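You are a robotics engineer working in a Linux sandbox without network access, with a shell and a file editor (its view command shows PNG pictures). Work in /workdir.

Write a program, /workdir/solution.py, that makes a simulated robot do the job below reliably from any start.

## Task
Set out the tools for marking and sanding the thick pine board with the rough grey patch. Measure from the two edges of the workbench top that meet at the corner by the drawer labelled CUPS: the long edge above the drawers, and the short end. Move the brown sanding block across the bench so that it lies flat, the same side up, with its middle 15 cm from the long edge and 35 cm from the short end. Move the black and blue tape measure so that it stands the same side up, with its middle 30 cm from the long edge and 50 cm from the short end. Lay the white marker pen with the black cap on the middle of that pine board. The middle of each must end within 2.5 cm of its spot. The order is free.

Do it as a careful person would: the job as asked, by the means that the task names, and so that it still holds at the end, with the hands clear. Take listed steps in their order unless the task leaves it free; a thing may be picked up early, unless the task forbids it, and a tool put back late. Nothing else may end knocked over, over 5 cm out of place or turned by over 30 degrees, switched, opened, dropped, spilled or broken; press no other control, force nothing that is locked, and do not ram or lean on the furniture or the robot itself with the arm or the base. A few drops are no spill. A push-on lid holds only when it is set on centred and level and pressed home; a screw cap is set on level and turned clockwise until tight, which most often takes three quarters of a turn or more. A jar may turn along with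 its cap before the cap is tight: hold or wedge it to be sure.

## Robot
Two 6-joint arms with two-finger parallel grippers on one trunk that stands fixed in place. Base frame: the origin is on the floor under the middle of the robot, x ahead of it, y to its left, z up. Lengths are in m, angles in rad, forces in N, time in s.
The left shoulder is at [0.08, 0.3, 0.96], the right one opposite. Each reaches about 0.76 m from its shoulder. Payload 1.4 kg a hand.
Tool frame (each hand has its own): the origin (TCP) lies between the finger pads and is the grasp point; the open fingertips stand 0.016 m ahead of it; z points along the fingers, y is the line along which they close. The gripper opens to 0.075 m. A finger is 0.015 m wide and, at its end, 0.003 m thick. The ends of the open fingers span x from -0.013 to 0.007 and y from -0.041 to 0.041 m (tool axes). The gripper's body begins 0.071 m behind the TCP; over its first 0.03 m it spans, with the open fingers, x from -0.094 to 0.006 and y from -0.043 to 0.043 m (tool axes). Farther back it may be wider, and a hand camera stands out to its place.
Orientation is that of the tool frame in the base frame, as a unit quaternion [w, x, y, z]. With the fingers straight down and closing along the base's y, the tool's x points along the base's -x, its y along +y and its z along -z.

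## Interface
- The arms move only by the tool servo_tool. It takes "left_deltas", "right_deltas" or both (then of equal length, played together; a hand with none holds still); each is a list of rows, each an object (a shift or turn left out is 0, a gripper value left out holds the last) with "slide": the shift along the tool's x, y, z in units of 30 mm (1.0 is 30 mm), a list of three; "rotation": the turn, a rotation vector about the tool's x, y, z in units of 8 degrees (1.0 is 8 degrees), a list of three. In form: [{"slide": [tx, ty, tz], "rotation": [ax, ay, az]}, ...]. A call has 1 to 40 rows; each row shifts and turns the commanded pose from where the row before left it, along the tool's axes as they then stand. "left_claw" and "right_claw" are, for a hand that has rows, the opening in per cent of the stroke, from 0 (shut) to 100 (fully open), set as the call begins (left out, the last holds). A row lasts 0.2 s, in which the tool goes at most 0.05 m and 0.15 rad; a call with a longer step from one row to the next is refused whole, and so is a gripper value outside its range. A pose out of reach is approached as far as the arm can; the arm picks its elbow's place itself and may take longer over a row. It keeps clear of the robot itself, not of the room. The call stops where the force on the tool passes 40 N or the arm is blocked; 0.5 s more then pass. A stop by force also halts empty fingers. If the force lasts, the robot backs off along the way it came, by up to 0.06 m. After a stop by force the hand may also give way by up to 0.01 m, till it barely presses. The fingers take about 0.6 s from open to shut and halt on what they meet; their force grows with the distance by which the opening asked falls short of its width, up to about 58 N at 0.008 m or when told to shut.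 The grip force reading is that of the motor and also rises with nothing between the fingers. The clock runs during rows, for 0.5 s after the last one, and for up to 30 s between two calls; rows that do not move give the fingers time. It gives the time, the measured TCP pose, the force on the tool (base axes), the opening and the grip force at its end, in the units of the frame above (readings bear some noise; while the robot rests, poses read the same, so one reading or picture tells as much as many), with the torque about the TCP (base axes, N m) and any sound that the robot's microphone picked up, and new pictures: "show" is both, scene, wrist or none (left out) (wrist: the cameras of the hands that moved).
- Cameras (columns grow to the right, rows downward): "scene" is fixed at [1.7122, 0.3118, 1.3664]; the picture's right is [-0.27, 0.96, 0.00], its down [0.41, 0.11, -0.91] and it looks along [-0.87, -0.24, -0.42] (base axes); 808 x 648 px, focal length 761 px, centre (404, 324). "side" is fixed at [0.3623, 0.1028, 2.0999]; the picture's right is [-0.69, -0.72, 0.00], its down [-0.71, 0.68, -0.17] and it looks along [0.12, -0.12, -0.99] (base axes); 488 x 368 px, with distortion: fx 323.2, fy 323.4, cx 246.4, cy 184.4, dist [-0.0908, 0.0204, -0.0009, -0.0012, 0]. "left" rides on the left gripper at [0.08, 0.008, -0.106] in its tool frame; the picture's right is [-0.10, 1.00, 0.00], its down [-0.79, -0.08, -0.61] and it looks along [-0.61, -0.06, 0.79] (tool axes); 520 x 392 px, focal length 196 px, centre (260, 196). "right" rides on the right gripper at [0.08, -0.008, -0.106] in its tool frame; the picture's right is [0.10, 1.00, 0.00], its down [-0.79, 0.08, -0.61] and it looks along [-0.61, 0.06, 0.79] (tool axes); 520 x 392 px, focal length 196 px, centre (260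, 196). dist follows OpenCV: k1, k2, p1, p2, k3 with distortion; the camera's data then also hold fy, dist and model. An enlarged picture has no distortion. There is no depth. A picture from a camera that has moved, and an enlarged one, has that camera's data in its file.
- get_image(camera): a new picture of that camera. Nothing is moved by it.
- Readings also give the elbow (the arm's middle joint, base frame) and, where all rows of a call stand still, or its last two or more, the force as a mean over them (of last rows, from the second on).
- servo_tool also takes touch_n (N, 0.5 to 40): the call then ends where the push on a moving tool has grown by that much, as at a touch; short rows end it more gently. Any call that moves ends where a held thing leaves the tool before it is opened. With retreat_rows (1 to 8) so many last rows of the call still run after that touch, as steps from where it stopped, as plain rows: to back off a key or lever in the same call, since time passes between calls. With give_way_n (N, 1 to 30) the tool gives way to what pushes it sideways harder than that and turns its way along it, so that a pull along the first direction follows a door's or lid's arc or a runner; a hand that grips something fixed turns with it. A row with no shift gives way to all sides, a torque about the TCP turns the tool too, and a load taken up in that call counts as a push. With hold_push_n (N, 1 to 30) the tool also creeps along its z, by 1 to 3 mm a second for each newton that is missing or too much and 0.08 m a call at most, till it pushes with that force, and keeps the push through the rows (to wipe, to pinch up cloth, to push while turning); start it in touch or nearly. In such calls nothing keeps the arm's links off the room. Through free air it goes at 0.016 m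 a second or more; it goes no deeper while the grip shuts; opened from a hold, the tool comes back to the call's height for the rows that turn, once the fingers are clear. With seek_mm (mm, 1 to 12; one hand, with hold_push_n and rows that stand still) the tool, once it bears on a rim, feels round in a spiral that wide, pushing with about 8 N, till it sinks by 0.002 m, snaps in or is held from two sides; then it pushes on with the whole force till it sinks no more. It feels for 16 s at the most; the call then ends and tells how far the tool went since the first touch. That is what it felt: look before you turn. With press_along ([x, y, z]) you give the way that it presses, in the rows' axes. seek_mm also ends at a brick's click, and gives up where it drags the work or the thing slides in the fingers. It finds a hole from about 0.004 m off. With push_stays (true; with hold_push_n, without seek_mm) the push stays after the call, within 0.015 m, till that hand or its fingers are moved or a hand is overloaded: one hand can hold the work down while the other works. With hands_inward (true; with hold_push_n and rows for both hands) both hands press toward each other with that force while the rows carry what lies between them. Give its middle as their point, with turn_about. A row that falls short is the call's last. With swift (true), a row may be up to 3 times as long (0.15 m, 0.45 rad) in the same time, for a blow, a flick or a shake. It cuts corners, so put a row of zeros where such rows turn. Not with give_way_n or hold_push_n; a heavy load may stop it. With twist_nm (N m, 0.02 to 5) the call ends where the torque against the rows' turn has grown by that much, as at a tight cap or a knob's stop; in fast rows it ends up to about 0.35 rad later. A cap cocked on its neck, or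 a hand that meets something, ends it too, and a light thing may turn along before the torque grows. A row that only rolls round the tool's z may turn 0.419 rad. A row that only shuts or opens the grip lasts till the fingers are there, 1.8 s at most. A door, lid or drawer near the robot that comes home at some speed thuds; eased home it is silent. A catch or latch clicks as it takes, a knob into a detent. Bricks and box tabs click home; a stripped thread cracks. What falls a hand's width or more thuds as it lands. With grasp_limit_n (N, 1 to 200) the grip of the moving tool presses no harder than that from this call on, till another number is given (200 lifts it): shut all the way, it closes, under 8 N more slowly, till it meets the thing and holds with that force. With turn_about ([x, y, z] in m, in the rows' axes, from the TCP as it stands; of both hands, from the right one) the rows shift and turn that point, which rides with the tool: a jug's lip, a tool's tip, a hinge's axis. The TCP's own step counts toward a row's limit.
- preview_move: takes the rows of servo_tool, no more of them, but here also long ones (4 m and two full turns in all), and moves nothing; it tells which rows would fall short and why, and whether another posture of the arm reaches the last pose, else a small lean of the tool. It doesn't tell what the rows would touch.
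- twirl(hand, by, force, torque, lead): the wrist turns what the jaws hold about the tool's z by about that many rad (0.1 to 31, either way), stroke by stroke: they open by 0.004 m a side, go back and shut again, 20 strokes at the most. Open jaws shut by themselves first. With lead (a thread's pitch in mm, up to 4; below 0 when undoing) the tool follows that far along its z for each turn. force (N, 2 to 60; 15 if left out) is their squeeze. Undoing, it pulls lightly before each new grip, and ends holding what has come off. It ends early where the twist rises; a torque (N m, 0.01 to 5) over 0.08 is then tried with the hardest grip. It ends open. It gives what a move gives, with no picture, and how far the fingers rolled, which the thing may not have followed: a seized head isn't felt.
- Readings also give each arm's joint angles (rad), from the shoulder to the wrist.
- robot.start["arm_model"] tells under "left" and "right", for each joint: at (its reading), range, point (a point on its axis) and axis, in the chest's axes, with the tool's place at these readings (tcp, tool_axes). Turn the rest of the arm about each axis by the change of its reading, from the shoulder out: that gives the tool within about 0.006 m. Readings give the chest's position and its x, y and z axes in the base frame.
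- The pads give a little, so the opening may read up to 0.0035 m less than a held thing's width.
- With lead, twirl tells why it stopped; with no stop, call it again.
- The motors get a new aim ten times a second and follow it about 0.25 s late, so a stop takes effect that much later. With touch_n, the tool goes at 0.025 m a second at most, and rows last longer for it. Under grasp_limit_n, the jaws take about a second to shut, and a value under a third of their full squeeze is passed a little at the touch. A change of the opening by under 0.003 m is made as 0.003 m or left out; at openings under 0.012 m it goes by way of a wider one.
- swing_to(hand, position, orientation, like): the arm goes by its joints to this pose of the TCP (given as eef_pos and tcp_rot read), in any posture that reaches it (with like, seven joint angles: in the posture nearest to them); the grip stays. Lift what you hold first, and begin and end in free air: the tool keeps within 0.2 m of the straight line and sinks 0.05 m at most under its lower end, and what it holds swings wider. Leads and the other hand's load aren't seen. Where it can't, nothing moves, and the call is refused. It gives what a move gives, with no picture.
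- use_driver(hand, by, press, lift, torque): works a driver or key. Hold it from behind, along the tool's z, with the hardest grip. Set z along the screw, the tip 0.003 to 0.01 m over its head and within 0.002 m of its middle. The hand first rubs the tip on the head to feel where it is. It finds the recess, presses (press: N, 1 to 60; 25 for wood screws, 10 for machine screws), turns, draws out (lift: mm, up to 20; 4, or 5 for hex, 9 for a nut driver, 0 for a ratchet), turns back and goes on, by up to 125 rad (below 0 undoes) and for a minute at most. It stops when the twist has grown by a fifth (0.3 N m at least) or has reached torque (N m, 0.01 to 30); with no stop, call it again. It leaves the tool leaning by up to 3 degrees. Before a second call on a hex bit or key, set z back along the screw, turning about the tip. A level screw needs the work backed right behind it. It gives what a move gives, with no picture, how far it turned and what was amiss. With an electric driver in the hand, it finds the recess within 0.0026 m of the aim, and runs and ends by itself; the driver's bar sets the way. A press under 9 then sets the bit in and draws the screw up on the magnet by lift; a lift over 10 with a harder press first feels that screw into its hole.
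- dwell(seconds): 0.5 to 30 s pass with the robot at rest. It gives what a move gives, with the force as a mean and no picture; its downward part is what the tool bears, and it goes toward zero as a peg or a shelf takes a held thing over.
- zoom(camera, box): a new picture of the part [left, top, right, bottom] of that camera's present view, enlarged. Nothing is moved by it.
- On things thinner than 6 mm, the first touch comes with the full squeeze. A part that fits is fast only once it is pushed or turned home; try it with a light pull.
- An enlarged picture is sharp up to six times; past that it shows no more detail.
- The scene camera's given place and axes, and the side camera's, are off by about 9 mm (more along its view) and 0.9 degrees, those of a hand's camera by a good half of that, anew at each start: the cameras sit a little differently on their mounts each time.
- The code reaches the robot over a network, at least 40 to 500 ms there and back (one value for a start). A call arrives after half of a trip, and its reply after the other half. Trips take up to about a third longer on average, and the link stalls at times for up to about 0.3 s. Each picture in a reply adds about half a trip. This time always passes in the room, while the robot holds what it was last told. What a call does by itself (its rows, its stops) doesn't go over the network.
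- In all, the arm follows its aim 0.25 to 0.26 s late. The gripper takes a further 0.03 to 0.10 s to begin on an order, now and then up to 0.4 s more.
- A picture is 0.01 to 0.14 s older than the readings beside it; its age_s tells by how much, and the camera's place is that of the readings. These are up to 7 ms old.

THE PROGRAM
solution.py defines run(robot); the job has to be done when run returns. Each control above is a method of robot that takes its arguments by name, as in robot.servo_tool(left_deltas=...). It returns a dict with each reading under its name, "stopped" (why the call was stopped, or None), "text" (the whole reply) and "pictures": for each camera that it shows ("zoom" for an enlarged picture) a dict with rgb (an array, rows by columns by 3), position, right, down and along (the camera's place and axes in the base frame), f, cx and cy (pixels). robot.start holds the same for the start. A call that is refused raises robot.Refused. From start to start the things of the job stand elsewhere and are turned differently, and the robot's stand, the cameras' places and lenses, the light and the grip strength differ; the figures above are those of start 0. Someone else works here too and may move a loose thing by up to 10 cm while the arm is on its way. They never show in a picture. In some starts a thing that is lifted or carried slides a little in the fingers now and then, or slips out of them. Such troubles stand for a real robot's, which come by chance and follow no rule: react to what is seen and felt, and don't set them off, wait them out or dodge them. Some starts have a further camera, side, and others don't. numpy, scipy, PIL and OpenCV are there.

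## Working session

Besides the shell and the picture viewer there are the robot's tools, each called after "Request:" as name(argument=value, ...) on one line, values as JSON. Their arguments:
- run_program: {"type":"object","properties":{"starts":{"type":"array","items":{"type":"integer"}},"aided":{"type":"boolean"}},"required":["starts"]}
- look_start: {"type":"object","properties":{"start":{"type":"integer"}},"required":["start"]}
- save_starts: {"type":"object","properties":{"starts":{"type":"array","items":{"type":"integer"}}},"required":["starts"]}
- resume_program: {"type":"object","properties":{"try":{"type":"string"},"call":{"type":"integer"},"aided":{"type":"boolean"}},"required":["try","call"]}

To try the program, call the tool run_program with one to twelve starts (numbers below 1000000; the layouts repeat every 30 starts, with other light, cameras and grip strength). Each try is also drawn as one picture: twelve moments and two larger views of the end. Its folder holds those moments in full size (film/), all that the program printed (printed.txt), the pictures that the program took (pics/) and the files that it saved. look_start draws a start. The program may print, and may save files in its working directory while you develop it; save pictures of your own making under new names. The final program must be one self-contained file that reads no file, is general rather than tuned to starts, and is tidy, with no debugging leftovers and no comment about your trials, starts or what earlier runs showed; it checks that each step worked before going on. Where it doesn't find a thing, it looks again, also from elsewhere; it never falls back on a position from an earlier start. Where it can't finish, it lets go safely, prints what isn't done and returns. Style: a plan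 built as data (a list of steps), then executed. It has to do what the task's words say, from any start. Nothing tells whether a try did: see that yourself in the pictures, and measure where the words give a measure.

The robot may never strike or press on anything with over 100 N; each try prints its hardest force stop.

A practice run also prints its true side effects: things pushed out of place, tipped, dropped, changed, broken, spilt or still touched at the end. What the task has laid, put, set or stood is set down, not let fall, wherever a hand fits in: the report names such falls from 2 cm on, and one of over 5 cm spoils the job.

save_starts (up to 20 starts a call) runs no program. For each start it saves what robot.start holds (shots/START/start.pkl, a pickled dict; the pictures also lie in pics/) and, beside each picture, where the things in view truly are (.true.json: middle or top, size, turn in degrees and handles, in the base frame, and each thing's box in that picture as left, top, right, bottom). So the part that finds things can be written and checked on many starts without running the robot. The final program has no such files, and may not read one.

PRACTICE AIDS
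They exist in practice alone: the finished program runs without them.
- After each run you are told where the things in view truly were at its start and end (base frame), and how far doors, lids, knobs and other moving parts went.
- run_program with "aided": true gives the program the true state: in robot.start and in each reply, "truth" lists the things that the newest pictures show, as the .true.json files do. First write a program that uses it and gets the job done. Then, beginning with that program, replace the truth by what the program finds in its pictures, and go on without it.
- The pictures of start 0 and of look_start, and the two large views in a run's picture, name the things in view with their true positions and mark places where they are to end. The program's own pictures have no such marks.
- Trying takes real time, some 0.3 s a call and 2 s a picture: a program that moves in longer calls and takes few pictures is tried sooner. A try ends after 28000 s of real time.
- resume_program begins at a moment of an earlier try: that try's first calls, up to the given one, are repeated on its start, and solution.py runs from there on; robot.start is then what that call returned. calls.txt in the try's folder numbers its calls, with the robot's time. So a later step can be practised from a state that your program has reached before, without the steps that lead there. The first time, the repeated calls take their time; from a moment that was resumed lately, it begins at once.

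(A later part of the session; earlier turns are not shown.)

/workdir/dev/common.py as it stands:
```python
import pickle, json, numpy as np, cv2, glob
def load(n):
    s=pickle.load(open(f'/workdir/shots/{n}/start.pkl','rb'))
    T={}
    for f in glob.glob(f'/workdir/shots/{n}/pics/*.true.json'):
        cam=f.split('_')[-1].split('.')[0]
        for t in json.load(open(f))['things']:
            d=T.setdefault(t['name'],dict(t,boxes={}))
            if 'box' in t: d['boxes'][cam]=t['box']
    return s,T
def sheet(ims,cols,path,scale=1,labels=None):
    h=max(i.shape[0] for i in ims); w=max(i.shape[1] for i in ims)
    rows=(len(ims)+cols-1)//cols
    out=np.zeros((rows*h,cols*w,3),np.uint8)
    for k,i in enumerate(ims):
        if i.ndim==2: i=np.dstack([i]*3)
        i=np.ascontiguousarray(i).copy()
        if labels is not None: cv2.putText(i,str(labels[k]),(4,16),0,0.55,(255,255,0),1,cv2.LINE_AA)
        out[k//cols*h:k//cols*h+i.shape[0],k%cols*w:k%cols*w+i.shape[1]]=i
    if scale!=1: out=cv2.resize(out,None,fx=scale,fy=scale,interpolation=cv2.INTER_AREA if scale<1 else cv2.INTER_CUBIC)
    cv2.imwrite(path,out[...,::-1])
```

View /workdir/runs/003_start1/film.png

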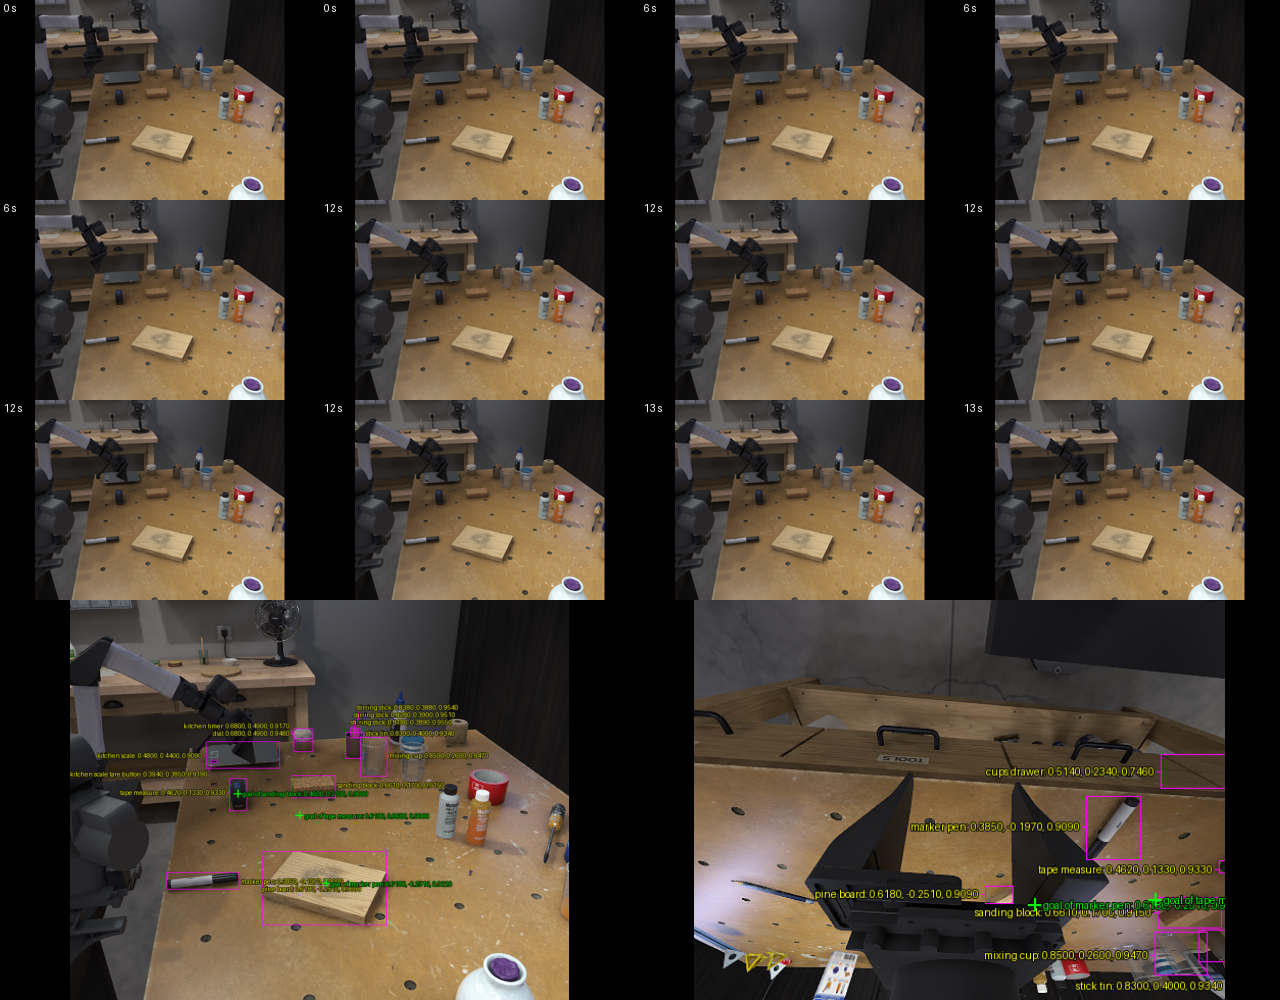

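```bash
cd /workdir/dev; cat > kin.py <<'E'
import numpy as np
from scipy.spatial.transform import Rotation as Rot
FLIP=np.diag([-1.,1,-1])
LO=np.array([-2.58,-1.535,0.26,-1.535,-1.535,-2.059]); HI=np.array([2.58,2.059,3.05,1.535,1.535,2.059])
UPPER,FORE,BEND,WRIST=0.264,0.25224,0.24017,0.074
TOOL=np.array([0.044,0,0.1663])
def base(h): return np.array([0.06,0.3 if h=='left' else -0.3,0.96])
def canon(h,q):
    s=1 if h=='left' else -1
    return np.array([-s*q[0],q[1],q[3],q[4],s*(q[5]-np.pi/2),s*q[6]])
def fk(h,q):
    q=np.asarray(q,float); a2=q[...,1]; a3=a2+q[...,2]; a4=a3+q[...,3]
    r=0.02+UPPER*np.sin(a2)+FORE*np.sin(a3-BEND)+WRIST*np.sin(a4)
    z=UPPER*np.cos(a2)+FORE*np.cos(a3-BEND)+WRIST*np.cos(a4)
    W=base(h)+np.stack([r*np.cos(q[...,0]),r*np.sin(q[...,0]),z],-1)
    R=(Rot.from_euler('z',q[...,0])*Rot.from_euler('YXZ',np.stack([a4-np.pi,q[...,4],q[...,5]],-1))).as_matrix()@FLIP
    return W+R@TOOL,R
def ik(h,p,R):
    W=p-R@TOOL-base(h); yaw=np.arctan2(W[...,1],W[...,0])
    M=Rot.from_euler('z',-yaw).as_matrix()@R@FLIP
    s5=np.arcsin(np.clip(-M[...,1,2],-1,1)); a4=np.pi+np.arctan2(M[...,0,2],M[...,2,2]); s6=np.arctan2(M[...,1,0],M[...,1,1])
    r=np.hypot(W[...,0],W[...,1])-0.02-WRIST*np.sin(a4); z=W[...,2]-WRIST*np.cos(a4)
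    d=np.hypot(r,z); c=(d*d-UPPER**2-FORE**2)/(2*UPPER*FORE); e=np.arccos(np.clip(c,-1,1))
    a2=np.arctan2(r,z)-np.arctan2(FORE*np.sin(e),UPPER+FORE*np.cos(e))
    q=np.stack([yaw,a2,e+BEND,a4-a2-e-BEND,s5,s6],-1)
    return q,np.minimum(q-LO,HI-q).min(-1),UPPER+FORE-d
def tool(yaw,tilt,roll=0,side=0):
    return (Rot.from_euler('z',yaw,degrees=True)*Rot.from_euler('YXZ',[-tilt,side,roll],degrees=True)).as_matrix()@FLIP
E
cat > t1.py <<'E'
from kin import *
from common import *
np.set_printoptions(precision=4,suppress=True,linewidth=150)
for n in (0,5):
    s,T=load(n)
    for h in ('left','right'):
        q=canon(h,s['arm_model'][h]['at']); p,R=fk(h,q); print(p-s[h+'_eef_pos'],ik(h,p,R)[0]-q)
def mintilt(p,yaw=None):
    best=None
    for h in ('left','right'):
        y=yaw if yaw is not None else np.degrees(np.arctan2(p[1]-base(h)[1],p[0]-0.06))
        for t in range(0,91):
            q,m,sl=ik(h,np.array(p),tool(y,t))
            if m>0.0 and sl>0.004:
                if best is None or t<best[0]: best=(t,h[0])
                break
    return best
for n in range(30):
    s,T=load(n); e=T['workbench end']['top']; c=np.array([e[0]-0.49,e[1]+0.21])
    b=T['sanding block']['centre']; bd=T['pine board']['centre']
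    print(n,c,'block',np.array(b[:2])-c,mintilt([b[0],b[1],0.92],0),mintilt([b[0]-0.04,b[1],0.922],0),'tapegoal',mintilt([c[0]+0.3,c[1]-0.5,0.945]),'board',mintilt([bd[0],bd[1],0.93]),mintilt([bd[0]-0.03,bd[1],0.93]))
# orthophoto of side view
ims=[]
for n in (1,4,11,8):
    s,T=load(n); e=T['workbench end']['top']; c=np.array([e[0]-0.49,e[1]+0.21]); p=s['pictures']['side'] if 'pictures' in s else s['side']
    u,v=np.meshgrid(np.arange(-0.1,1.4,0.002),np.arange(-0.1,1.05,0.002))
    P=np.stack([c[0]+v,c[1]-u,np.full_like(u,0.9)],-1)[::-1,:]
    Rm=np.array([p['right'],p['down'],p['along']]); X=(P-p['position'])@Rm.T
    uv=cv2.projectPoints(X.reshape(-1,3),np.zeros(3),np.zeros(3),np.array([[p['f'],0,p['cx']],[0,p['fy'],p['cy']],[0,0,1]]),np.array(p['dist']))[0].reshape(*u.shape,2).astype(np.float32)
    ims.append(cv2.remap(p['rgb'],uv[...,0]-.5,uv[...,1]-.5,cv2.INTER_CUBIC))
sheet(ims,2,'../view/a.png')
E
python3 t1.py
```

```text
[-0.      0.      0.0001] [ 0. -0. -0.  0.  0. -0.]
[-0.0001 -0.0001 -0.    ] [ 0. -0. -0.  0. -0.  0.]
[ 0.0001 -0.0001 -0.0001] [ 0. -0. -0.  0.  0. -0.]
[-0.     -0.0001  0.    ] [ 0. -0.  0.  0.  0. -0.]
0 [0.31 0.51] block [ 0.224 -0.385] (15, 'l') (5, 'l') tapegoal (42, 'l') board (32, 'r') (26, 'r')
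1 [0.31 0.56] block [ 0.351 -0.39 ] (39, 'l') (31, 'l') tapegoal (38, 'l') board (28, 'r') (21, 'r')
2 [0.31 0.56] block [ 0.313 -0.338] (29, 'l') (20, 'l') tapegoal (38, 'l') board (32, 'r') (26, 'r')
3 [0.31 0.51] block [ 0.34  -0.347] (37, 'l') (29, 'l') tapegoal (42, 'l') board (26, 'r') (20, 'r')
4 [0.31 0.51] block [ 0.354 -0.297] (38, 'l') (29, 'l') tapegoal (42, 'l') board (37, 'r') (31, 'r')
5 [0.36 0.61] block [ 0.437 -0.28 ] (71, 'l') (59, 'l') tapegoal (44, 'l') board (46, 'r') (40, 'r')
6 [0.36 0.61] block [ 0.24  -0.378] (23, 'l') (15, 'l') tapegoal (44, 'l') board (47, 'r') (40, 'r')
7 [0.31 0.56] block [ 0.403 -0.354] (49, 'l') (40, 'l') tapegoal (38, 'l') board (30, 'r') (23, 'r')
8 [0.31 0.56] block [ 0.277 -0.372] (22, 'l') (13, 'l') tapegoal (38, 'l') board (20, 'r') (14, 'r')
9 [0.36 0.41] block [ 0.402 -0.403] None (72, 'l') tapegoal (45, 'r') board (50, 'r') (43, 'r')
10 [0.36 0.56] block [ 0.258 -0.368] (29, 'l') (20, 'l') tapegoal (48, 'l') board (55, 'r') (48, 'r')
11 [0.36 0.56] block [ 0.388 -0.247] (56, 'l') (46, 'l') tapegoal (48, 'l') board (51, 'r') (44, 'r')
12 [0.31 0.61] block [ 0.28  -0.308] (20, 'l') (11, 'l') tapegoal (34, 'l') board (29, 'r') (22, 'r')
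13 [0.31 0.56] block [ 0.276 -0.33 ] (20, 'l') (11, 'l') tapegoal (38, 'l') board (27, 'r') (20, 'r')
14 [0.31 0.61] block [ 0.372 -0.327] (40, 'l') (32, 'l') tapegoal (34, 'l') board (0, 'r') (0, 'r')
15 [0.36 0.51] block [ 0.411 -0.372] (70, 'l') (58, 'l') tapegoal (53, 'l') board (47, 'r') (40, 'r')
16 [0.31 0.46] block [ 0.42  -0.356] (61, 'l') (51, 'l') tapegoal (39, 'r') board (49, 'r') (42, 'r')
17 [0.31 0.56] block [ 0.388 -0.257] (44, 'l') (35, 'l') tapegoal (38, 'l') board (41, 'r') (35, 'r')
18 [0.31 0.46] block [ 0.295 -0.262] (26, 'l') (17, 'l') tapegoal (39, 'r') board (19, 'r') (12, 'r')
19 [0.31 0.56] block [ 0.334 -0.321] (33, 'l') (24, 'l') tapegoal (38, 'l') board (24, 'r') (18, 'r')
20 [0.31 0.56] block [ 0.338 -0.292] (33, 'l') (24, 'l') tapegoal (38, 'l') board (17, 'r') (11, 'r')
21 [0.31 0.56] block [ 0.269 -0.407] (23, 'l') (14, 'l') tapegoal (38, 'l') board (3, 'r') (0, 'r')
22 [0.36 0.61] block [ 0.162 -0.256] (5, 'l') (0, 'l') tapegoal (44, 'l') board (34, 'r') (28, 'r')
23 [0.31 0.61] block [ 0.331 -0.32 ] (31, 'l') (23, 'l') tapegoal (34, 'l') board (29, 'r') (23, 'r')
24 [0.31 0.56] block [ 0.35  -0.307] (36, 'l') (27, 'l') tapegoal (38, 'l') board (38, 'r') (32, 'r')
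25 [0.31 0.61] block [ 0.247 -0.396] (14, 'l') (5, 'l') tapegoal (34, 'l') board (0, 'r') (0, 'r')
26 [0.31 0.56] block [ 0.23  -0.393] (13, 'l') (4, 'l') tapegoal (38, 'l') board (22, 'r') (16, 'r')
27 [0.31 0.61] block [ 0.257 -0.327] (15, 'l') (6, 'l') tapegoal (34, 'l') board (32, 'r') (26, 'r')
28 [0.41 0.66] block [ 0.423 -0.363] None (70, 'l') tapegoal (52, 'l') board (69, 'r') (61, 'r')
29 [0.31 0.56] block [ 0.3   -0.365] (27, 'l') (18, 'l') tapegoal (38, 'l') board (42, 'r') (36, 'r')
```

View /workdir/view/a.png

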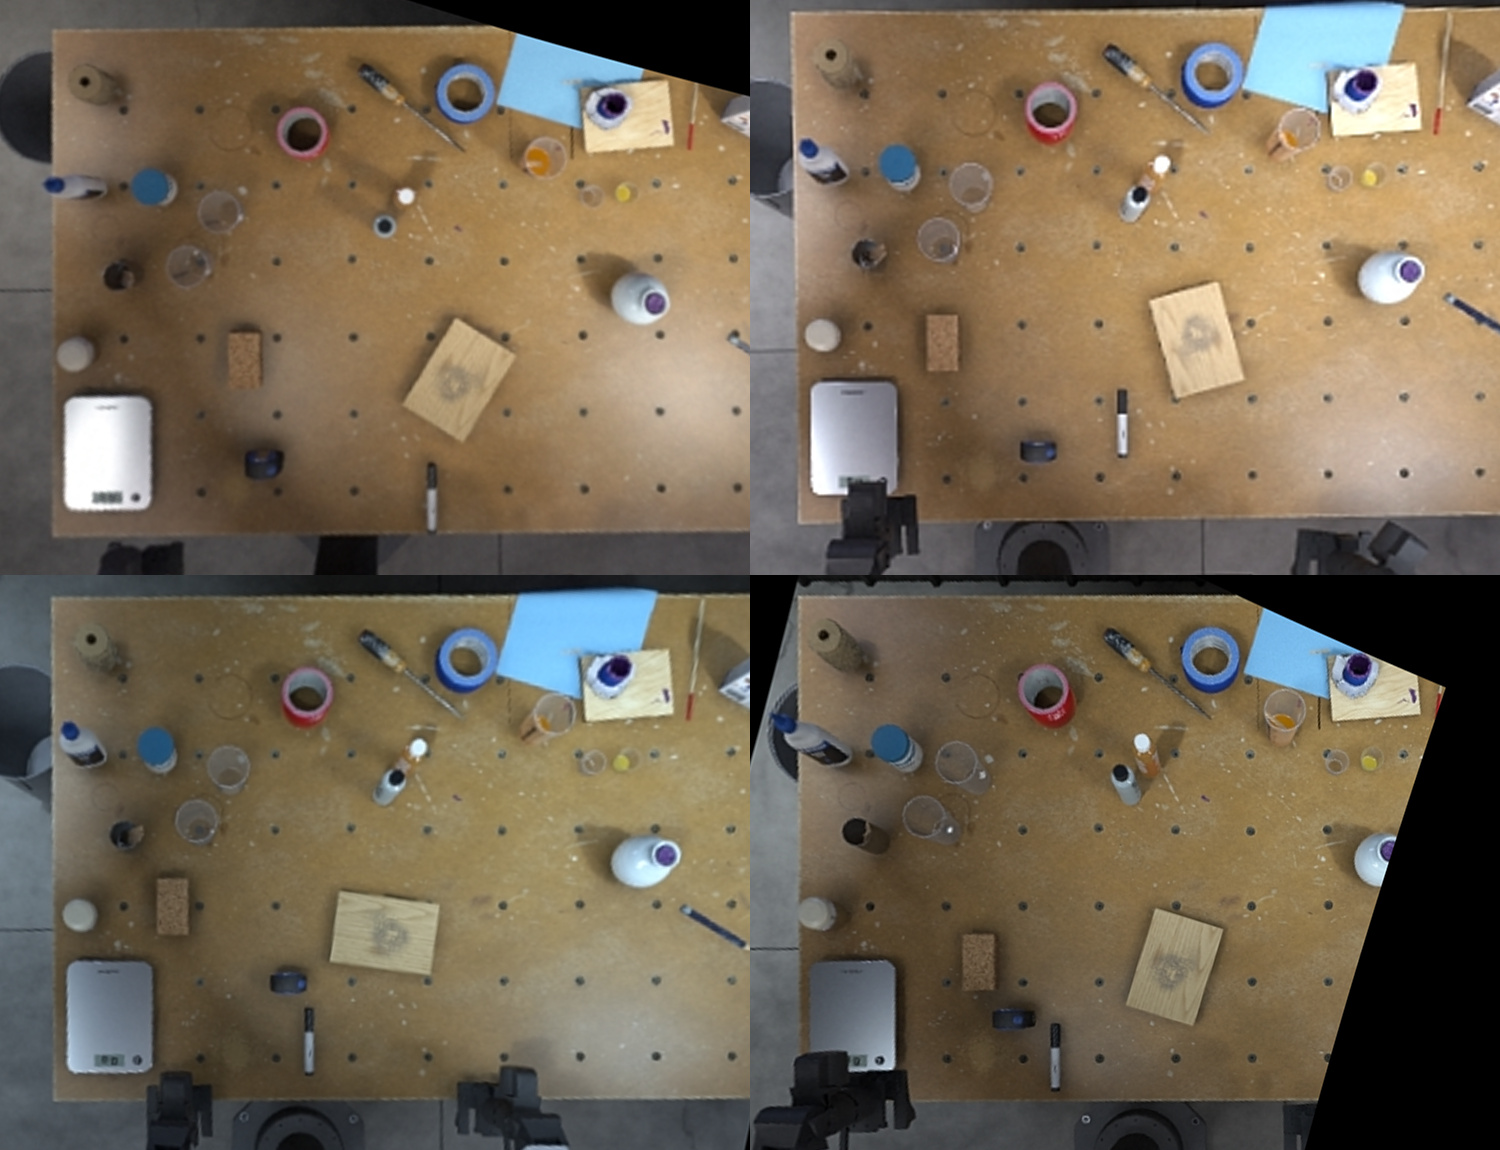

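```bash
cd /workdir/dev; cat > mot.py <<'E'
import pickle
def pose(r,h):
    q=r[h+'_tcp_rot']; return np.array(r[h+'_eef_pos']),Rot.from_quat([q[1],q[2],q[3],q[0]]).as_matrix()
def torows(poses):
    out=[]
    for (p,R),(p1,R1) in zip(poses,poses[1:]):
        out.append({'slide':(R.T@(p1-p)/0.03).tolist(),'rotation':(Rot.from_matrix(R.T@R1).as_rotvec()/np.radians(8)).tolist()})
    return out
def jpath(h,q0,q1,step=0.03,ang=0.11):
    for n in range(1,200):
        P,R=fk(h,np.linspace(q0,q1,n+1))
        if np.linalg.norm(np.diff(P,axis=0),axis=1).max()<step and Rot.from_matrix(R[:-1].transpose(0,2,1)@R[1:]).magnitude().max()<ang: return list(zip(P,R))
def lpath(p,R,p1,R1,step=0.03,ang=0.11):
    w=Rot.from_matrix(R.T@R1).as_rotvec(); n=int(max(1,np.ceil(np.linalg.norm(p1-p)/step),np.ceil(np.linalg.norm(w)/ang)))
    return [(p+(p1-p)*k/n,R@Rot.from_rotvec(w*k/n).as_matrix()) for k in range(n+1)]
class Dev:
    def __init__(s,robot):
        s.robot=robot; s.r=robot.start; s.log=[('start',robot.start)]; s.cmd={h:pose(s.r,h) for h in ('left','right')}
    def rec(s,tag,r):
        s.log.append((tag,r)); return r
    def play(s,h,path,tag='',**kw):
        rows=torows(path)+[{'slide':[0,0,0]}]*kw.pop('hold',1)
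        while rows:
            last=len(rows)<=40
            r=s.robot.servo_tool(**{h+'_deltas':rows[:40]},**(kw if last else {})); rows=rows[40:]
        s.r=s.rec((h,tag,path[-1]),r); s.cmd[h]=path[-1]
        pm,Rm=pose(r,h)
        print(h,tag,'t',r['time'],'p',pm,'err',np.round((pm-path[-1][0])*1000,1),np.round(np.degrees(Rot.from_matrix(Rm@path[-1][1].T).as_rotvec()),1),'F',r[h+'_wrist_force'],'open',r[h+'_opening'],r[h+'_grip_force'],r['stopped'],'SHORT' if 'out of reach' in r['text'] else '')
        if r['stopped'] or 'out of reach' in r['text']: s.cmd[h]=(pm,Rm)
        return r
    def goj(s,h,p,R,tag='',**kw):
        q,m,sl=ik(h,np.array(p,float),R)
        if m<0 or sl<0: print('unreachable',h,p,q,m,sl); return None
        return s.play(h,jpath(h,ik(h,*s.cmd[h])[0],q),tag,**kw)
    def gol(s,h,p,R=None,tag='',step=0.03,**kw):
        return s.play(h,lpath(*s.cmd[h],np.array(p,float),s.cmd[h][1] if R is None else R,step),tag,**kw)
    def zoom_at(s,cam,P,size,tag=''):
        c=s.robot.start['pictures'][cam]; d=np.array(P)-c['position']; z=d@c['along']; u=c['cx']+c['f']*(d@c['right'])/z; v=c['cy']+c['f']*(d@c['down'])/z; k=c['f']*size/z/2
        H,W=c['rgb'].shape[:2]
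        try: return s.rec(('zoom',cam,tag),s.robot.zoom(camera=cam,box=[int(max(0,u-k*1.25)),int(max(0,v-k)),int(min(W,u+k*1.25)),int(min(H,v+k))]))
        except s.robot.Refused as e: print('refused',e)
    def save(s): pickle.dump(s.log,open('log.pkl','wb'))
E
cat > exp1.py <<'E'
def run(robot):
    np.set_printoptions(precision=4,suppress=True,linewidth=200)
    d=Dev(robot)
    for h in ('left','right'):
        p,R=d.cmd[h]
        if p[2]<1.0: d.gol(h,[p[0],p[1],1.03])
    for h,sg in (('left',1),('right',-1)):
        for (x,y,z,yaw,tilt,roll,side) in [(0.42,0.28,1.03,0,0,0,0),(0.45,0.12,1.02,-25,5,0,0),(0.5,0.1,1.03,-25,15,0,0),(0.6,0.15,1.05,-15,35,0,0),(0.66,0.15,1.03,-15,50,0,0),(0.5,0.1,1.03,-25,15,60,0),(0.45,0.15,1.08,-25,15,90,30),(0.45,0.05,1.08,-25,15,-90,-30),(0.42,0.28,1.03,0,0,0,0)]:
            R=tool(sg*yaw,tilt,sg*roll,sg*side); p=[x,sg*y,z]
            r=d.goj(h,p,R,tag='look',show='wrist',hold=2)
            if r and h=='left' and (tilt in (35,) or roll in (60,)):
                c=np.array(p)-R[:,2]*0.09
                d.zoom_at('scene',c,0.33); d.zoom_at('side',c,0.33)
        d.goj(h,[0.3,sg*0.4,1.03],tool(sg*20,0))
    d.save()
E
cat kin.py mot.py exp1.py > ../solution.py
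```

```text
(no output)
```

Request:
run_program(starts=[16,7,11], aided=true)

```text
start 16: the program ran to its end; ended at 18 s after 4 calls; force stops 0; side effects: none; picture: runs/004_start16/film.png
truly, at the start (base frame, m): marker pen middle [0.378, -0.144, 0.909], turned 0.0 degrees; pine board middle [0.715, -0.248, 0.909], turned 107.0 degrees; tape measure middle [0.455, -0.058, 0.933], turned -90.0 degrees; workbench top [0.9, -0.57, 0.9], turned -90.0 degrees; sanding block middle [0.73, 0.104, 0.915], turned 0.0 degrees; workbench end top [0.8, 0.25, 0.9], turned -90.0 degrees; kitchen scale tare button middle [0.394, 0.285, 0.919], slid to -0.0 (shut 0.0, open 0.002); kitchen scale middle [0.48, 0.34, 0.909], turned -90.0 degrees; cups drawer middle [0.514, 0.134, 0.746], slid to 0.0 (shut 0.0, open 0.33); dial middle [0.68, 0.39, 0.948], turned to 0.0 degrees (shut 0.0, open 355.0); kitchen timer middle [0.68, 0.39, 0.917], turned -75.0 degrees; tools drawer middle [0.514, -0.656, 0.746], slid to 0.0 (shut 0.0, open 0.33); tape drawer middle [0.514, -0.261, 0.746], slid to 0.0 (shut 0.0, open 0.33)
truly, at the end (base frame, m): marker pen middle [0.378, -0.144, 0.909], turned 0.0 degrees; pine board middle [0.715, -0.248, 0.909], turned 107.0 degrees; tape measure middle [0.455, -0.058, 0.933], turned -90.0 degrees; workbench top [0.9, -0.57, 0.9], turned -90.0 degrees; sanding block middle [0.73, 0.104, 0.915], turned 0.0 degrees; workbench end top [0.8, 0.25, 0.9], turned -90.0 degrees; kitchen scale tare button middle [0.394, 0.285, 0.919], slid to -0.0 (shut 0.0, open 0.002); kitchen scale middle [0.48, 0.34, 0.909], turned -90.0 degrees; tape drawer middle [0.514, -0.261, 0.746], slid to 0.0 (shut 0.0, open 0.33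); dial middle [0.68, 0.39, 0.948], turned to 0.0 degrees (shut 0.0, open 355.0); kitchen timer middle [0.68, 0.39, 0.917], turned -75.0 degrees; tools drawer middle [0.514, -0.656, 0.746], slid to 0.0 (shut 0.0, open 0.33); cups drawer middle [0.514, 0.134, 0.746], slid to 0.0 (shut 0.0, open 0.33)
truly, parts that move: kitchen scale tare button slides from 0 (shut) to 2 (open) mm: -0 at the start, -0 to -0 on the way, -0 at the end; cups drawer slides from 0 (shut) to 330 (open) mm: 0 at the start, 0 to 0 on the way, 0 at the end; dial turns from 0 (shut) to 355 (open) degrees: 0 at the start, 0 to 0 on the way, 0 at the end; tools drawer slides from 0 (shut) to 330 (open) mm: 0 at the start, 0 to 0 on the way, 0 at the end; tape drawer slides from 0 (shut) to 330 (open) mm: 0 at the start, 0 to 0 on the way, 0 at the end
hable left [0.42, 0.28, 1.03] [-0.0495  0.6046  0.8284  1.7086 -0.      0.0495] -0.17364941983500914 0.022152659403891606
unreachable left [0.45, 0.12, 1.02] [-0.4327  0.9593  0.2402  1.8549 -0.0003 -0.0037] -0.31989920581912235 -0.011900818966185
unreachable left [0.5, 0.1, 1.03] [-0.4266  0.9556  0.2402  1.684  -0.0025 -0.0094] -0.1490283627107567 -0.0269812184064111
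unreachable left [0.6, 0.15, 1.05] [-0.272   0.9524  0.2402  1.3381  0.0059  0.0084] -0.019830000000000014 -0.02210874521388817
left look t 4.1 p [0.6577 0.1521 1.0386] err [-2.3  2.1  8.6] [-0.3 -0.5  0.2] F [4.4, -1.3, 4.4] open 0.0751 0.0 None 
unreachable left [0.5, 0.1, 1.03] [-0.3439  0.9433  0.2402  1.6974 -0.0239  0.9579] -0.1624011077787184 -0.0080521721455169
unreachable left [0.45, 0.15, 1.08] [-0.4796  0.435   0.9119  1.5573  0.5343  1.6193] -0.022293197746469096 0.02883239522552211
unreachable left [0.45, 0.05, 1.08] [-0.4765  0.7379  0.406   1.7139 -0.5128 -1.5263] -0.1789066277371809 0.0017721227273754803
unreachable left [0.42, 0.28, 1.03] [-0.0495  0.6046  0.8284  1.7086 -0.      0.0495] -0.17364941983500914 0.022152659403891606
left  t 8.2 p [0.3022 0.4022 1.03  ] err [2.2 2.2 0. ] [-0.2 -0.4  0.1] F [2.1, 0.8, 1.7] open 0.0751 0.1 None 
unreachable right [0.42, -0.28, 1.03] [ 0.0495  0.6046  0.8284  1.7086 -0.     -0.0495] -0.17364941983500914 0.022152659403891606
unreachable right [0.45, -0.12, 1.02] [0.4327 0.9593 0.2402 1.8549 0.0003 0.0037] -0.31989920581912235 -0.011900818966185
unreachable right [0.5, -0.1, 1.03] [0.4266 0.9556 0.2402 1.684  0.0025 0.0094] -0.1490283627107567 -0.0269812184064111
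unreachable right [0.6, -0.15, 1.05] [ 0.272   0.9524  0.2402  1.3381 -0.0059 -0.0084] -0.019830000000000014 -0.02210874521388817
right look t 13.6 p [ 0.6593 -0.1514  1.0298] err [-0.7 -1.4 -0.2] [ 0.1 -0.   0.1] F [-0.2, -0.2, 0.3] open 0.0751 0.0 None 
unreachable right [0.5, -0.1, 1.03] [ 0.3439  0.9433  0.2402  1.6974  0.0239 -0.9579] -0.1624011077787184 -0.0080521721455169
unreachable right [0.45, -0.15, 1.08] [ 0.4796  0.435   0.9119  1.5573 -0.5343 -1.6193] -0.022293197746469096 0.02883239522552211
unreachable right [0.45, -0.05, 1.08] [0.4765 0.7379 0.406  1.7139 0.5128 1.5263] -0.1789066277371809 0.0017721227273754803
unreachable right [0.42, -0.28, 1.03] [ 0.0495  0.6046  0.8284  1.7086 -0.     -0.0495] -0.17364941983500914 0.022152659403891606
right  t 17.7 p [ 0.3043 -0.4007  1.0284] err [ 4.3 -0.7 -1.6] [ 0.2 -0.  -0.1] F [-0.6, 1.3, -1.1] open 0.0751 0.2 None

start 7: the program ran to its end; ended at 19 s after 4 calls; force stops 0; side effects: none; picture: runs/004_start7/film.png
truly, at the start (base frame, m): marker pen middle [0.42, -0.059, 0.909], turned 0.0 degrees; pine board middle [0.628, -0.249, 0.909], turned -149.0 degrees; tape measure middle [0.45, 0.04, 0.933], turned -90.0 degrees; workbench top [0.9, -0.47, 0.9], turned -90.0 degrees; sanding block middle [0.713, 0.206, 0.915], turned 0.0 degrees; workbench end top [0.8, 0.35, 0.9], turned -90.0 degrees; kitchen scale tare button middle [0.394, 0.385, 0.919], slid to -0.0 (shut 0.0, open 0.002); kitchen scale middle [0.48, 0.44, 0.909], turned -90.0 degrees; cups drawer middle [0.514, 0.234, 0.746], slid to 0.0 (shut 0.0, open 0.33); tools drawer middle [0.514, -0.556, 0.746], slid to 0.0 (shut 0.0, open 0.33); dial middle [0.68, 0.49, 0.948], turned to 0.0 degrees (shut 0.0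, open 355.0); kitchen timer middle [0.68, 0.49, 0.917], turned -75.0 degrees
truly, at the end (base frame, m): marker pen middle [0.42, -0.059, 0.909], turned 0.0 degrees; pine board middle [0.628, -0.249, 0.909], turned -149.0 degrees; tape measure middle [0.45, 0.04, 0.933], turned -90.0 degrees; workbench top [0.9, -0.47, 0.9], turned -90.0 degrees; sanding block middle [0.713, 0.206, 0.915], turned 0.0 degrees; workbench end top [0.8, 0.35, 0.9], turned -90.0 degrees; kitchen scale tare button middle [0.394, 0.385, 0.919], slid to -0.0 (shut 0.0, open 0.002); kitchen scale middle [0.48, 0.44, 0.909], turned -90.0 degrees; tools drawer middle [0.514, -0.556, 0.746], slid to 0.0 (shut 0.0, open 0.33); cups drawer middle [0.514, 0.234, 0.746], slid to 0.0 (shut 0.0, open 0.33); dial middle [0.68, 0.49, 0.948], turned to 0.0 degrees (shut 0.0, open 355.0); kitchen timer middle [0.68, 0.49, 0.917], turned -75.0 degrees; tape drawer middle [0.514, -0.161, 0.746], slid to 0.0 (shut 0.0, open 0.33)
truly, parts that move: kitchen scale tare button slides from 0 (shut) to 2 (open) mm: -0 at the start, -0 to -0 on the way, -0 at the end; cups drawer slides from 0 (shut) to 330 (open) mm: 0 at the start, 0 to 0 on the way, 0 at the end; tools drawer slides from 0 (shut) to 330 (open) mm: 0 at the start, 0 to 0 on the way, 0 at the end; dial turns from 0 (shut) to 355 (open) degrees: 0 at the start, 0 to 0 on the way, 0 at the end; tape drawer slides from 0 (shut) to 330 (open) mm: 0 at the start, 0 to 0 on the way, 0 at the end
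le left [0.42, 0.28, 1.03] [-0.0495  0.6046  0.8284  1.7086 -0.      0.0495] -0.17364941983500914 0.022152659403891606
unreachable left [0.45, 0.12, 1.02] [-0.4327  0.9593  0.2402  1.8549 -0.0003 -0.0037] -0.31989920581912235 -0.011900818966185
unreachable left [0.5, 0.1, 1.03] [-0.4266  0.9556  0.2402  1.684  -0.0025 -0.0094] -0.1490283627107567 -0.0269812184064111
unreachable left [0.6, 0.15, 1.05] [-0.272   0.9524  0.2402  1.3381  0.0059  0.0084] -0.019830000000000014 -0.02210874521388817
left look t 4.2 p [0.6582 0.1525 1.0302] err [-1.8  2.5  0.2] [-0.2  0.3  0.3] F [-8.2, 2.4, -3.6] open 0.0751 0.1 None 
unreachable left [0.5, 0.1, 1.03] [-0.3439  0.9433  0.2402  1.6974 -0.0239  0.9579] -0.1624011077787184 -0.0080521721455169
unreachable left [0.45, 0.15, 1.08] [-0.4796  0.435   0.9119  1.5573  0.5343  1.6193] -0.022293197746469096 0.02883239522552211
unreachable left [0.45, 0.05, 1.08] [-0.4765  0.7379  0.406   1.7139 -0.5128 -1.5263] -0.1789066277371809 0.0017721227273754803
unreachable left [0.42, 0.28, 1.03] [-0.0495  0.6046  0.8284  1.7086 -0.      0.0495] -0.17364941983500914 0.022152659403891606
left  t 8.8 p [0.3025 0.3993 1.0283] err [ 2.5 -0.7 -1.7] [-0.2  0.1 -0.1] F [3.6, 0.2, 1.7] open 0.0751 0.1 None 
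unreachable right [0.42, -0.28, 1.03] [ 0.0495  0.6046  0.8284  1.7086 -0.     -0.0495] -0.17364941983500914 0.022152659403891606
unreachable right [0.45, -0.12, 1.02] [0.4327 0.9593 0.2402 1.8549 0.0003 0.0037] -0.31989920581912235 -0.011900818966185
unreachable right [0.5, -0.1, 1.03] [0.4266 0.9556 0.2402 1.684  0.0025 0.0094] -0.1490283627107567 -0.0269812184064111
unreachable right [0.6, -0.15, 1.05] [ 0.272   0.9524  0.2402  1.3381 -0.0059 -0.0084] -0.019830000000000014 -0.02210874521388817
right look t 14.5 p [ 0.6571 -0.1512  1.0329] err [-2.9 -1.2  2.9] [-0.2  0.1  0.1] F [-3.2, -1.2, -1.4] open 0.0751 0.1 None 
unreachable right [0.5, -0.1, 1.03] [ 0.3439  0.9433  0.2402  1.6974  0.0239 -0.9579] -0.1624011077787184 -0.0080521721455169
unreachable right [0.45, -0.15, 1.08] [ 0.4796  0.435   0.9119  1.5573 -0.5343 -1.6193] -0.022293197746469096 0.02883239522552211
unreachable right [0.45, -0.05, 1.08] [0.4765 0.7379 0.406  1.7139 0.5128 1.5263] -0.1789066277371809 0.0017721227273754803
unreachable right [0.42, -0.28, 1.03] [ 0.0495  0.6046  0.8284  1.7086 -0.     -0.0495] -0.17364941983500914 0.022152659403891606
right  t 19.0 p [ 0.3026 -0.3997  1.0276] err [ 2.6  0.3 -2.4] [ 0.1 -0.   0.1] F [3.3, 0.2, 2.5] open 0.0751 0.1 None

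start 11: the program ran to its end; ended at 20 s after 6 calls; force stops 0; side effects: none; picture: runs/004_start11/film.png
truly, at the start (base frame, m): marker pen middle [0.479, 0.043, 0.909], turned 0.0 degrees; pine board middle [0.694, -0.105, 0.909], turned 82.0 degrees; tape measure middle [0.596, 0.086, 0.933], turned -90.0 degrees; workbench top [0.95, -0.47, 0.9], turned -90.0 degrees; sanding block middle [0.748, 0.313, 0.915], turned 0.0 degrees; workbench end top [0.85, 0.35, 0.9], turned -90.0 degrees; kitchen scale middle [0.53, 0.44, 0.909], turned -90.0 degrees; cups drawer middle [0.564, 0.234, 0.746], slid to 0.0 (shut 0.0, open 0.33); tape drawer middle [0.564, -0.161, 0.746], slid to 0.0 (shut 0.0, open 0.33); tools drawer middle [0.564, -0.556, 0.746], slid to 0.0 (shut 0.0, open 0.33)
truly, at the end (base frame, m): marker pen middle [0.479, 0.043, 0.909], turned 0.0 degrees; pine board middle [0.694, -0.105, 0.909], turned 82.0 degrees; tape measure middle [0.596, 0.086, 0.933], turned -90.0 degrees; workbench top [0.95, -0.47, 0.9], turned -90.0 degrees; sanding block middle [0.748, 0.313, 0.915], turned 0.0 degrees; workbench end top [0.85, 0.35, 0.9], turned -90.0 degrees; kitchen scale middle [0.53, 0.44, 0.909], turned -90.0 degrees; tools drawer middle [0.564, -0.556, 0.746], slid to 0.0 (shut 0.0, open 0.33); cups drawer middle [0.564, 0.234, 0.746], slid to 0.0 (shut 0.0, open 0.33); dial middle [0.73, 0.49, 0.948], turned to 0.0 degrees (shut 0.0, open 355.0); tape drawer middle [0.564, -0.161, 0.746], slid to 0.0 (shut 0.0, open 0.33)
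truly, parts that move: cups drawer slides from 0 (shut) to 330 (open) mm: 0 at the start, 0 to 0 on the way, 0 at the end; tape drawer slides from 0 (shut) to 330 (open) mm: 0 at the start, 0 to 0 on the way, 0 at the end; tools drawer slides from 0 (shut) to 330 (open) mm: 0 at the start, 0 to 0 on the way, 0 at the end; dial turns from 0 (shut) to 355 (open) degrees: 0 at the start, 0 to 0 on the way, 0 at the end
reachable left [0.42, 0.28, 1.03] [-0.0495  0.6046  0.8284  1.7086 -0.      0.0495] -0.17364941983500914 0.022152659403891606
unreachable left [0.45, 0.12, 1.02] [-0.4327  0.9593  0.2402  1.8549 -0.0003 -0.0037] -0.31989920581912235 -0.011900818966185
unreachable left [0.5, 0.1, 1.03] [-0.4266  0.9556  0.2402  1.684  -0.0025 -0.0094] -0.1490283627107567 -0.0269812184064111
unreachable left [0.6, 0.15, 1.05] [-0.272   0.9524  0.2402  1.3381  0.0059  0.0084] -0.019830000000000014 -0.02210874521388817
left look t 7.8 p [0.6578 0.1528 1.0333] err [-2.2  2.8  3.3] [0.  0.1 0.3] F [-7.3, 2.7, -2.6] open 0.0749 0.1 None 
unreachable left [0.5, 0.1, 1.03] [-0.3439  0.9433  0.2402  1.6974 -0.0239  0.9579] -0.1624011077787184 -0.0080521721455169
unreachable left [0.45, 0.15, 1.08] [-0.4796  0.435   0.9119  1.5573  0.5343  1.6193] -0.022293197746469096 0.02883239522552211
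unreachable left [0.45, 0.05, 1.08] [-0.4765  0.7379  0.406   1.7139 -0.5128 -1.5263] -0.1789066277371809 0.0017721227273754803
unreachable left [0.42, 0.28, 1.03] [-0.0495  0.6046  0.8284  1.7086 -0.      0.0495] -0.17364941983500914 0.022152659403891606
left  t 12.0 p [0.3037 0.3987 1.028 ] err [ 3.7 -1.3 -2. ] [-0.3 -0.1 -0.2] F [4.0, 0.8, 1.6] open 0.0749 0.1 None 
unreachable right [0.42, -0.28, 1.03] [ 0.0495  0.6046  0.8284  1.7086 -0.     -0.0495] -0.17364941983500914 0.022152659403891606
unreachable right [0.45, -0.12, 1.02] [0.4327 0.9593 0.2402 1.8549 0.0003 0.0037] -0.31989920581912235 -0.011900818966185
unreachable right [0.5, -0.1, 1.03] [0.4266 0.9556 0.2402 1.684  0.0025 0.0094] -0.1490283627107567 -0.0269812184064111
unreachable right [0.6, -0.15, 1.05] [ 0.272   0.9524  0.2402  1.3381 -0.0059 -0.0084] -0.019830000000000014 -0.02210874521388817
right look t 16.1 p [ 0.6591 -0.1534  1.0314] err [-0.9 -3.4  1.4] [-0.1 -0.1 -0.5] F [1.6, -0.9, 0.1] open 0.0749 0.0 None 
unreachable right [0.5, -0.1, 1.03] [ 0.3439  0.9433  0.2402  1.6974  0.0239 -0.9579] -0.1624011077787184 -0.0080521721455169
unreachable right [0.45, -0.15, 1.08] [ 0.4796  0.435   0.9119  1.5573 -0.5343 -1.6193] -0.022293197746469096 0.02883239522552211
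unreachable right [0.45, -0.05, 1.08] [0.4765 0.7379 0.406  1.7139 0.5128 1.5263] -0.1789066277371809 0.0017721227273754803
unreachable right [0.42, -0.28, 1.03] [ 0.0495  0.6046  0.8284  1.7086 -0.     -0.0495] -0.17364941983500914 0.022152659403891606
right  t 20.3 p [ 0.3024 -0.399   1.0291] err [ 2.4  1.  -0.9] [0.2 0.3 0.1] F [2.6, 0.3, 0.7] open 0.0749 0.1 None
```

```bash
cd /workdir/dev; cat > exp1.py <<'E'
POSES=[(0,0.25,1.42,5,0,0),(-25,0.45,1.15,10,0,0),(-30,0.65,0.75,22,0,0),(-15,0.75,0.55,35,0,0),(-15,0.9,0.5,50,0,0),(-25,0.5,0.95,20,60,0),(-25,0.3,1.1,15,90,30),(-30,0.3,1.1,15,-90,-30),(-10,0.2,1.1,20,90,35),(0,0.25,1.42,5,0,0)]
def Q(sg,yaw,q2,q3,tilt,roll,side):
    return np.array([sg*np.radians(yaw),q2,q3,np.pi-np.radians(tilt)-q2-q3,sg*np.radians(side),sg*np.radians(roll)])
def run(robot):
    np.set_printoptions(precision=4,suppress=True,linewidth=200)
    d=Dev(robot)
    for h in ('left','right'):
        p,R=d.cmd[h]
        if p[2]<1.0: d.gol(h,[p[0],p[1],1.03])
    for h,sg in (('left',1),('right',-1)):
        for P in POSES:
            p,R=fk(h,Q(sg,*P))
            r=d.goj(h,p,R,tag='look',show='wrist',hold=2)
            if r and h=='left' and (P[3] in (35,) or P[4] in (60,)):
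                c=np.array(p)-R[:,2]*0.09
                d.zoom_at('scene',c,0.33); d.zoom_at('side',c,0.33)
        d.goj(h,[0.3,sg*0.4,1.03],tool(sg*20,0))
    d.save()
E
cat kin.py mot.py exp1.py > ../solution.py; cd ..; python3 -c "
from solution import *
np.set_printoptions(precision=3,suppress=True,linewidth=200)
for P in POSES:
    q=Q(1,*P); p,R=fk('left',q); print(p,q[3],p+R@[0.08,0,-0.106],R@[-0.61,-0.06,0.79])
"
```

```text
[0.372 0.3   1.008] 1.3843261909900768 [0.283 0.3   1.107] [ 0.677 -0.06  -0.734]
[0.404 0.139 1.006] 1.3670597283903603 [0.316 0.181 1.097] [ 0.643 -0.366 -0.672]
[0.459 0.07  1.032] 1.3576202181510406 [0.36  0.127 1.1  ] [ 0.716 -0.483 -0.504]
[0.564 0.165 1.054] 1.2307274153917775 [0.442 0.198 1.095] [ 0.905 -0.305 -0.297]
[0.653 0.141 1.037] 0.8689280275926285 [0.525 0.175 1.044] [ 0.948 -0.316 -0.041]
[0.446 0.078 1.047] 1.3425268031909272 [0.35  0.046 1.133] [ 0.759  0.196 -0.62 ]
[0.434 0.175 1.081] 1.4797932657906436 [0.37  0.07  1.131] [ 0.532  0.771 -0.351]
[0.376 0.065 1.081] 1.4797932657906436 [0.426 0.178 1.131] [-0.427 -0.82  -0.382]
[0.438 0.294 1.121] 1.492526803190927 [0.402 0.172 1.159] [ 0.321  0.911 -0.259]
[0.372 0.3   1.008] 1.3843261909900768 [0.283 0.3   1.107] [ 0.677 -0.06  -0.734]
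```

```bash
cd /workdir/dev; sed -i 's/(-25,0.3,1.1,15,90,30),(-30,0.3,1.1,15,-90,-30),(-10,0.2,1.1,20,90,35)/(-35,0.45,0.9,20,90,-30),(-20,0.45,0.9,20,-90,30),(-10,0.5,0.6,35,100,-35),(-30,0.2,0.8,42,-110,30)/' exp1.py; cat kin.py mot.py exp1.py > ../solution.py; cd ..; python3 -c "
from solution import *
np.set_printoptions(precision=3,suppress=True,linewidth=200)
for P in POSES:
    q=Q(1,*P); p,R=fk('left',q); print(p,q[3],p+R@[0.08,0,-0.106],R@[-0.61,-0.06,0.79])
"
```

```text
[0.372 0.3   1.008] 1.3843261909900768 [0.283 0.3   1.107] [ 0.677 -0.06  -0.734]
[0.404 0.139 1.006] 1.3670597283903603 [0.316 0.181 1.097] [ 0.643 -0.366 -0.672]
[0.459 0.07  1.032] 1.3576202181510406 [0.36  0.127 1.1  ] [ 0.716 -0.483 -0.504]
[0.564 0.165 1.054] 1.2307274153917775 [0.442 0.198 1.095] [ 0.905 -0.305 -0.297]
[0.653 0.141 1.037] 0.8689280275926285 [0.525 0.175 1.044] [ 0.948 -0.316 -0.041]
[0.446 0.078 1.047] 1.3425268031909272 [0.35  0.046 1.133] [ 0.759  0.196 -0.62 ]
[ 0.341 -0.045  1.126] 1.442526803190927 [ 0.295 -0.032  1.25 ] [ 0.4   -0.117 -0.909]
[0.503 0.268 1.126] 1.442526803190927 [0.467 0.298 1.25 ] [ 0.219 -0.222 -0.95 ]
[0.481 0.093 1.209] 1.4307274153917775 [0.417 0.1   1.325] [ 0.534 -0.046 -0.844]
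[0.457 0.208 1.265] 1.4085543677521744 [0.405 0.252 1.379] [ 0.344 -0.295 -0.891]
[0.372 0.3   1.008] 1.3843261909900768 [0.283 0.3   1.107] [ 0.677 -0.06  -0.734]
```

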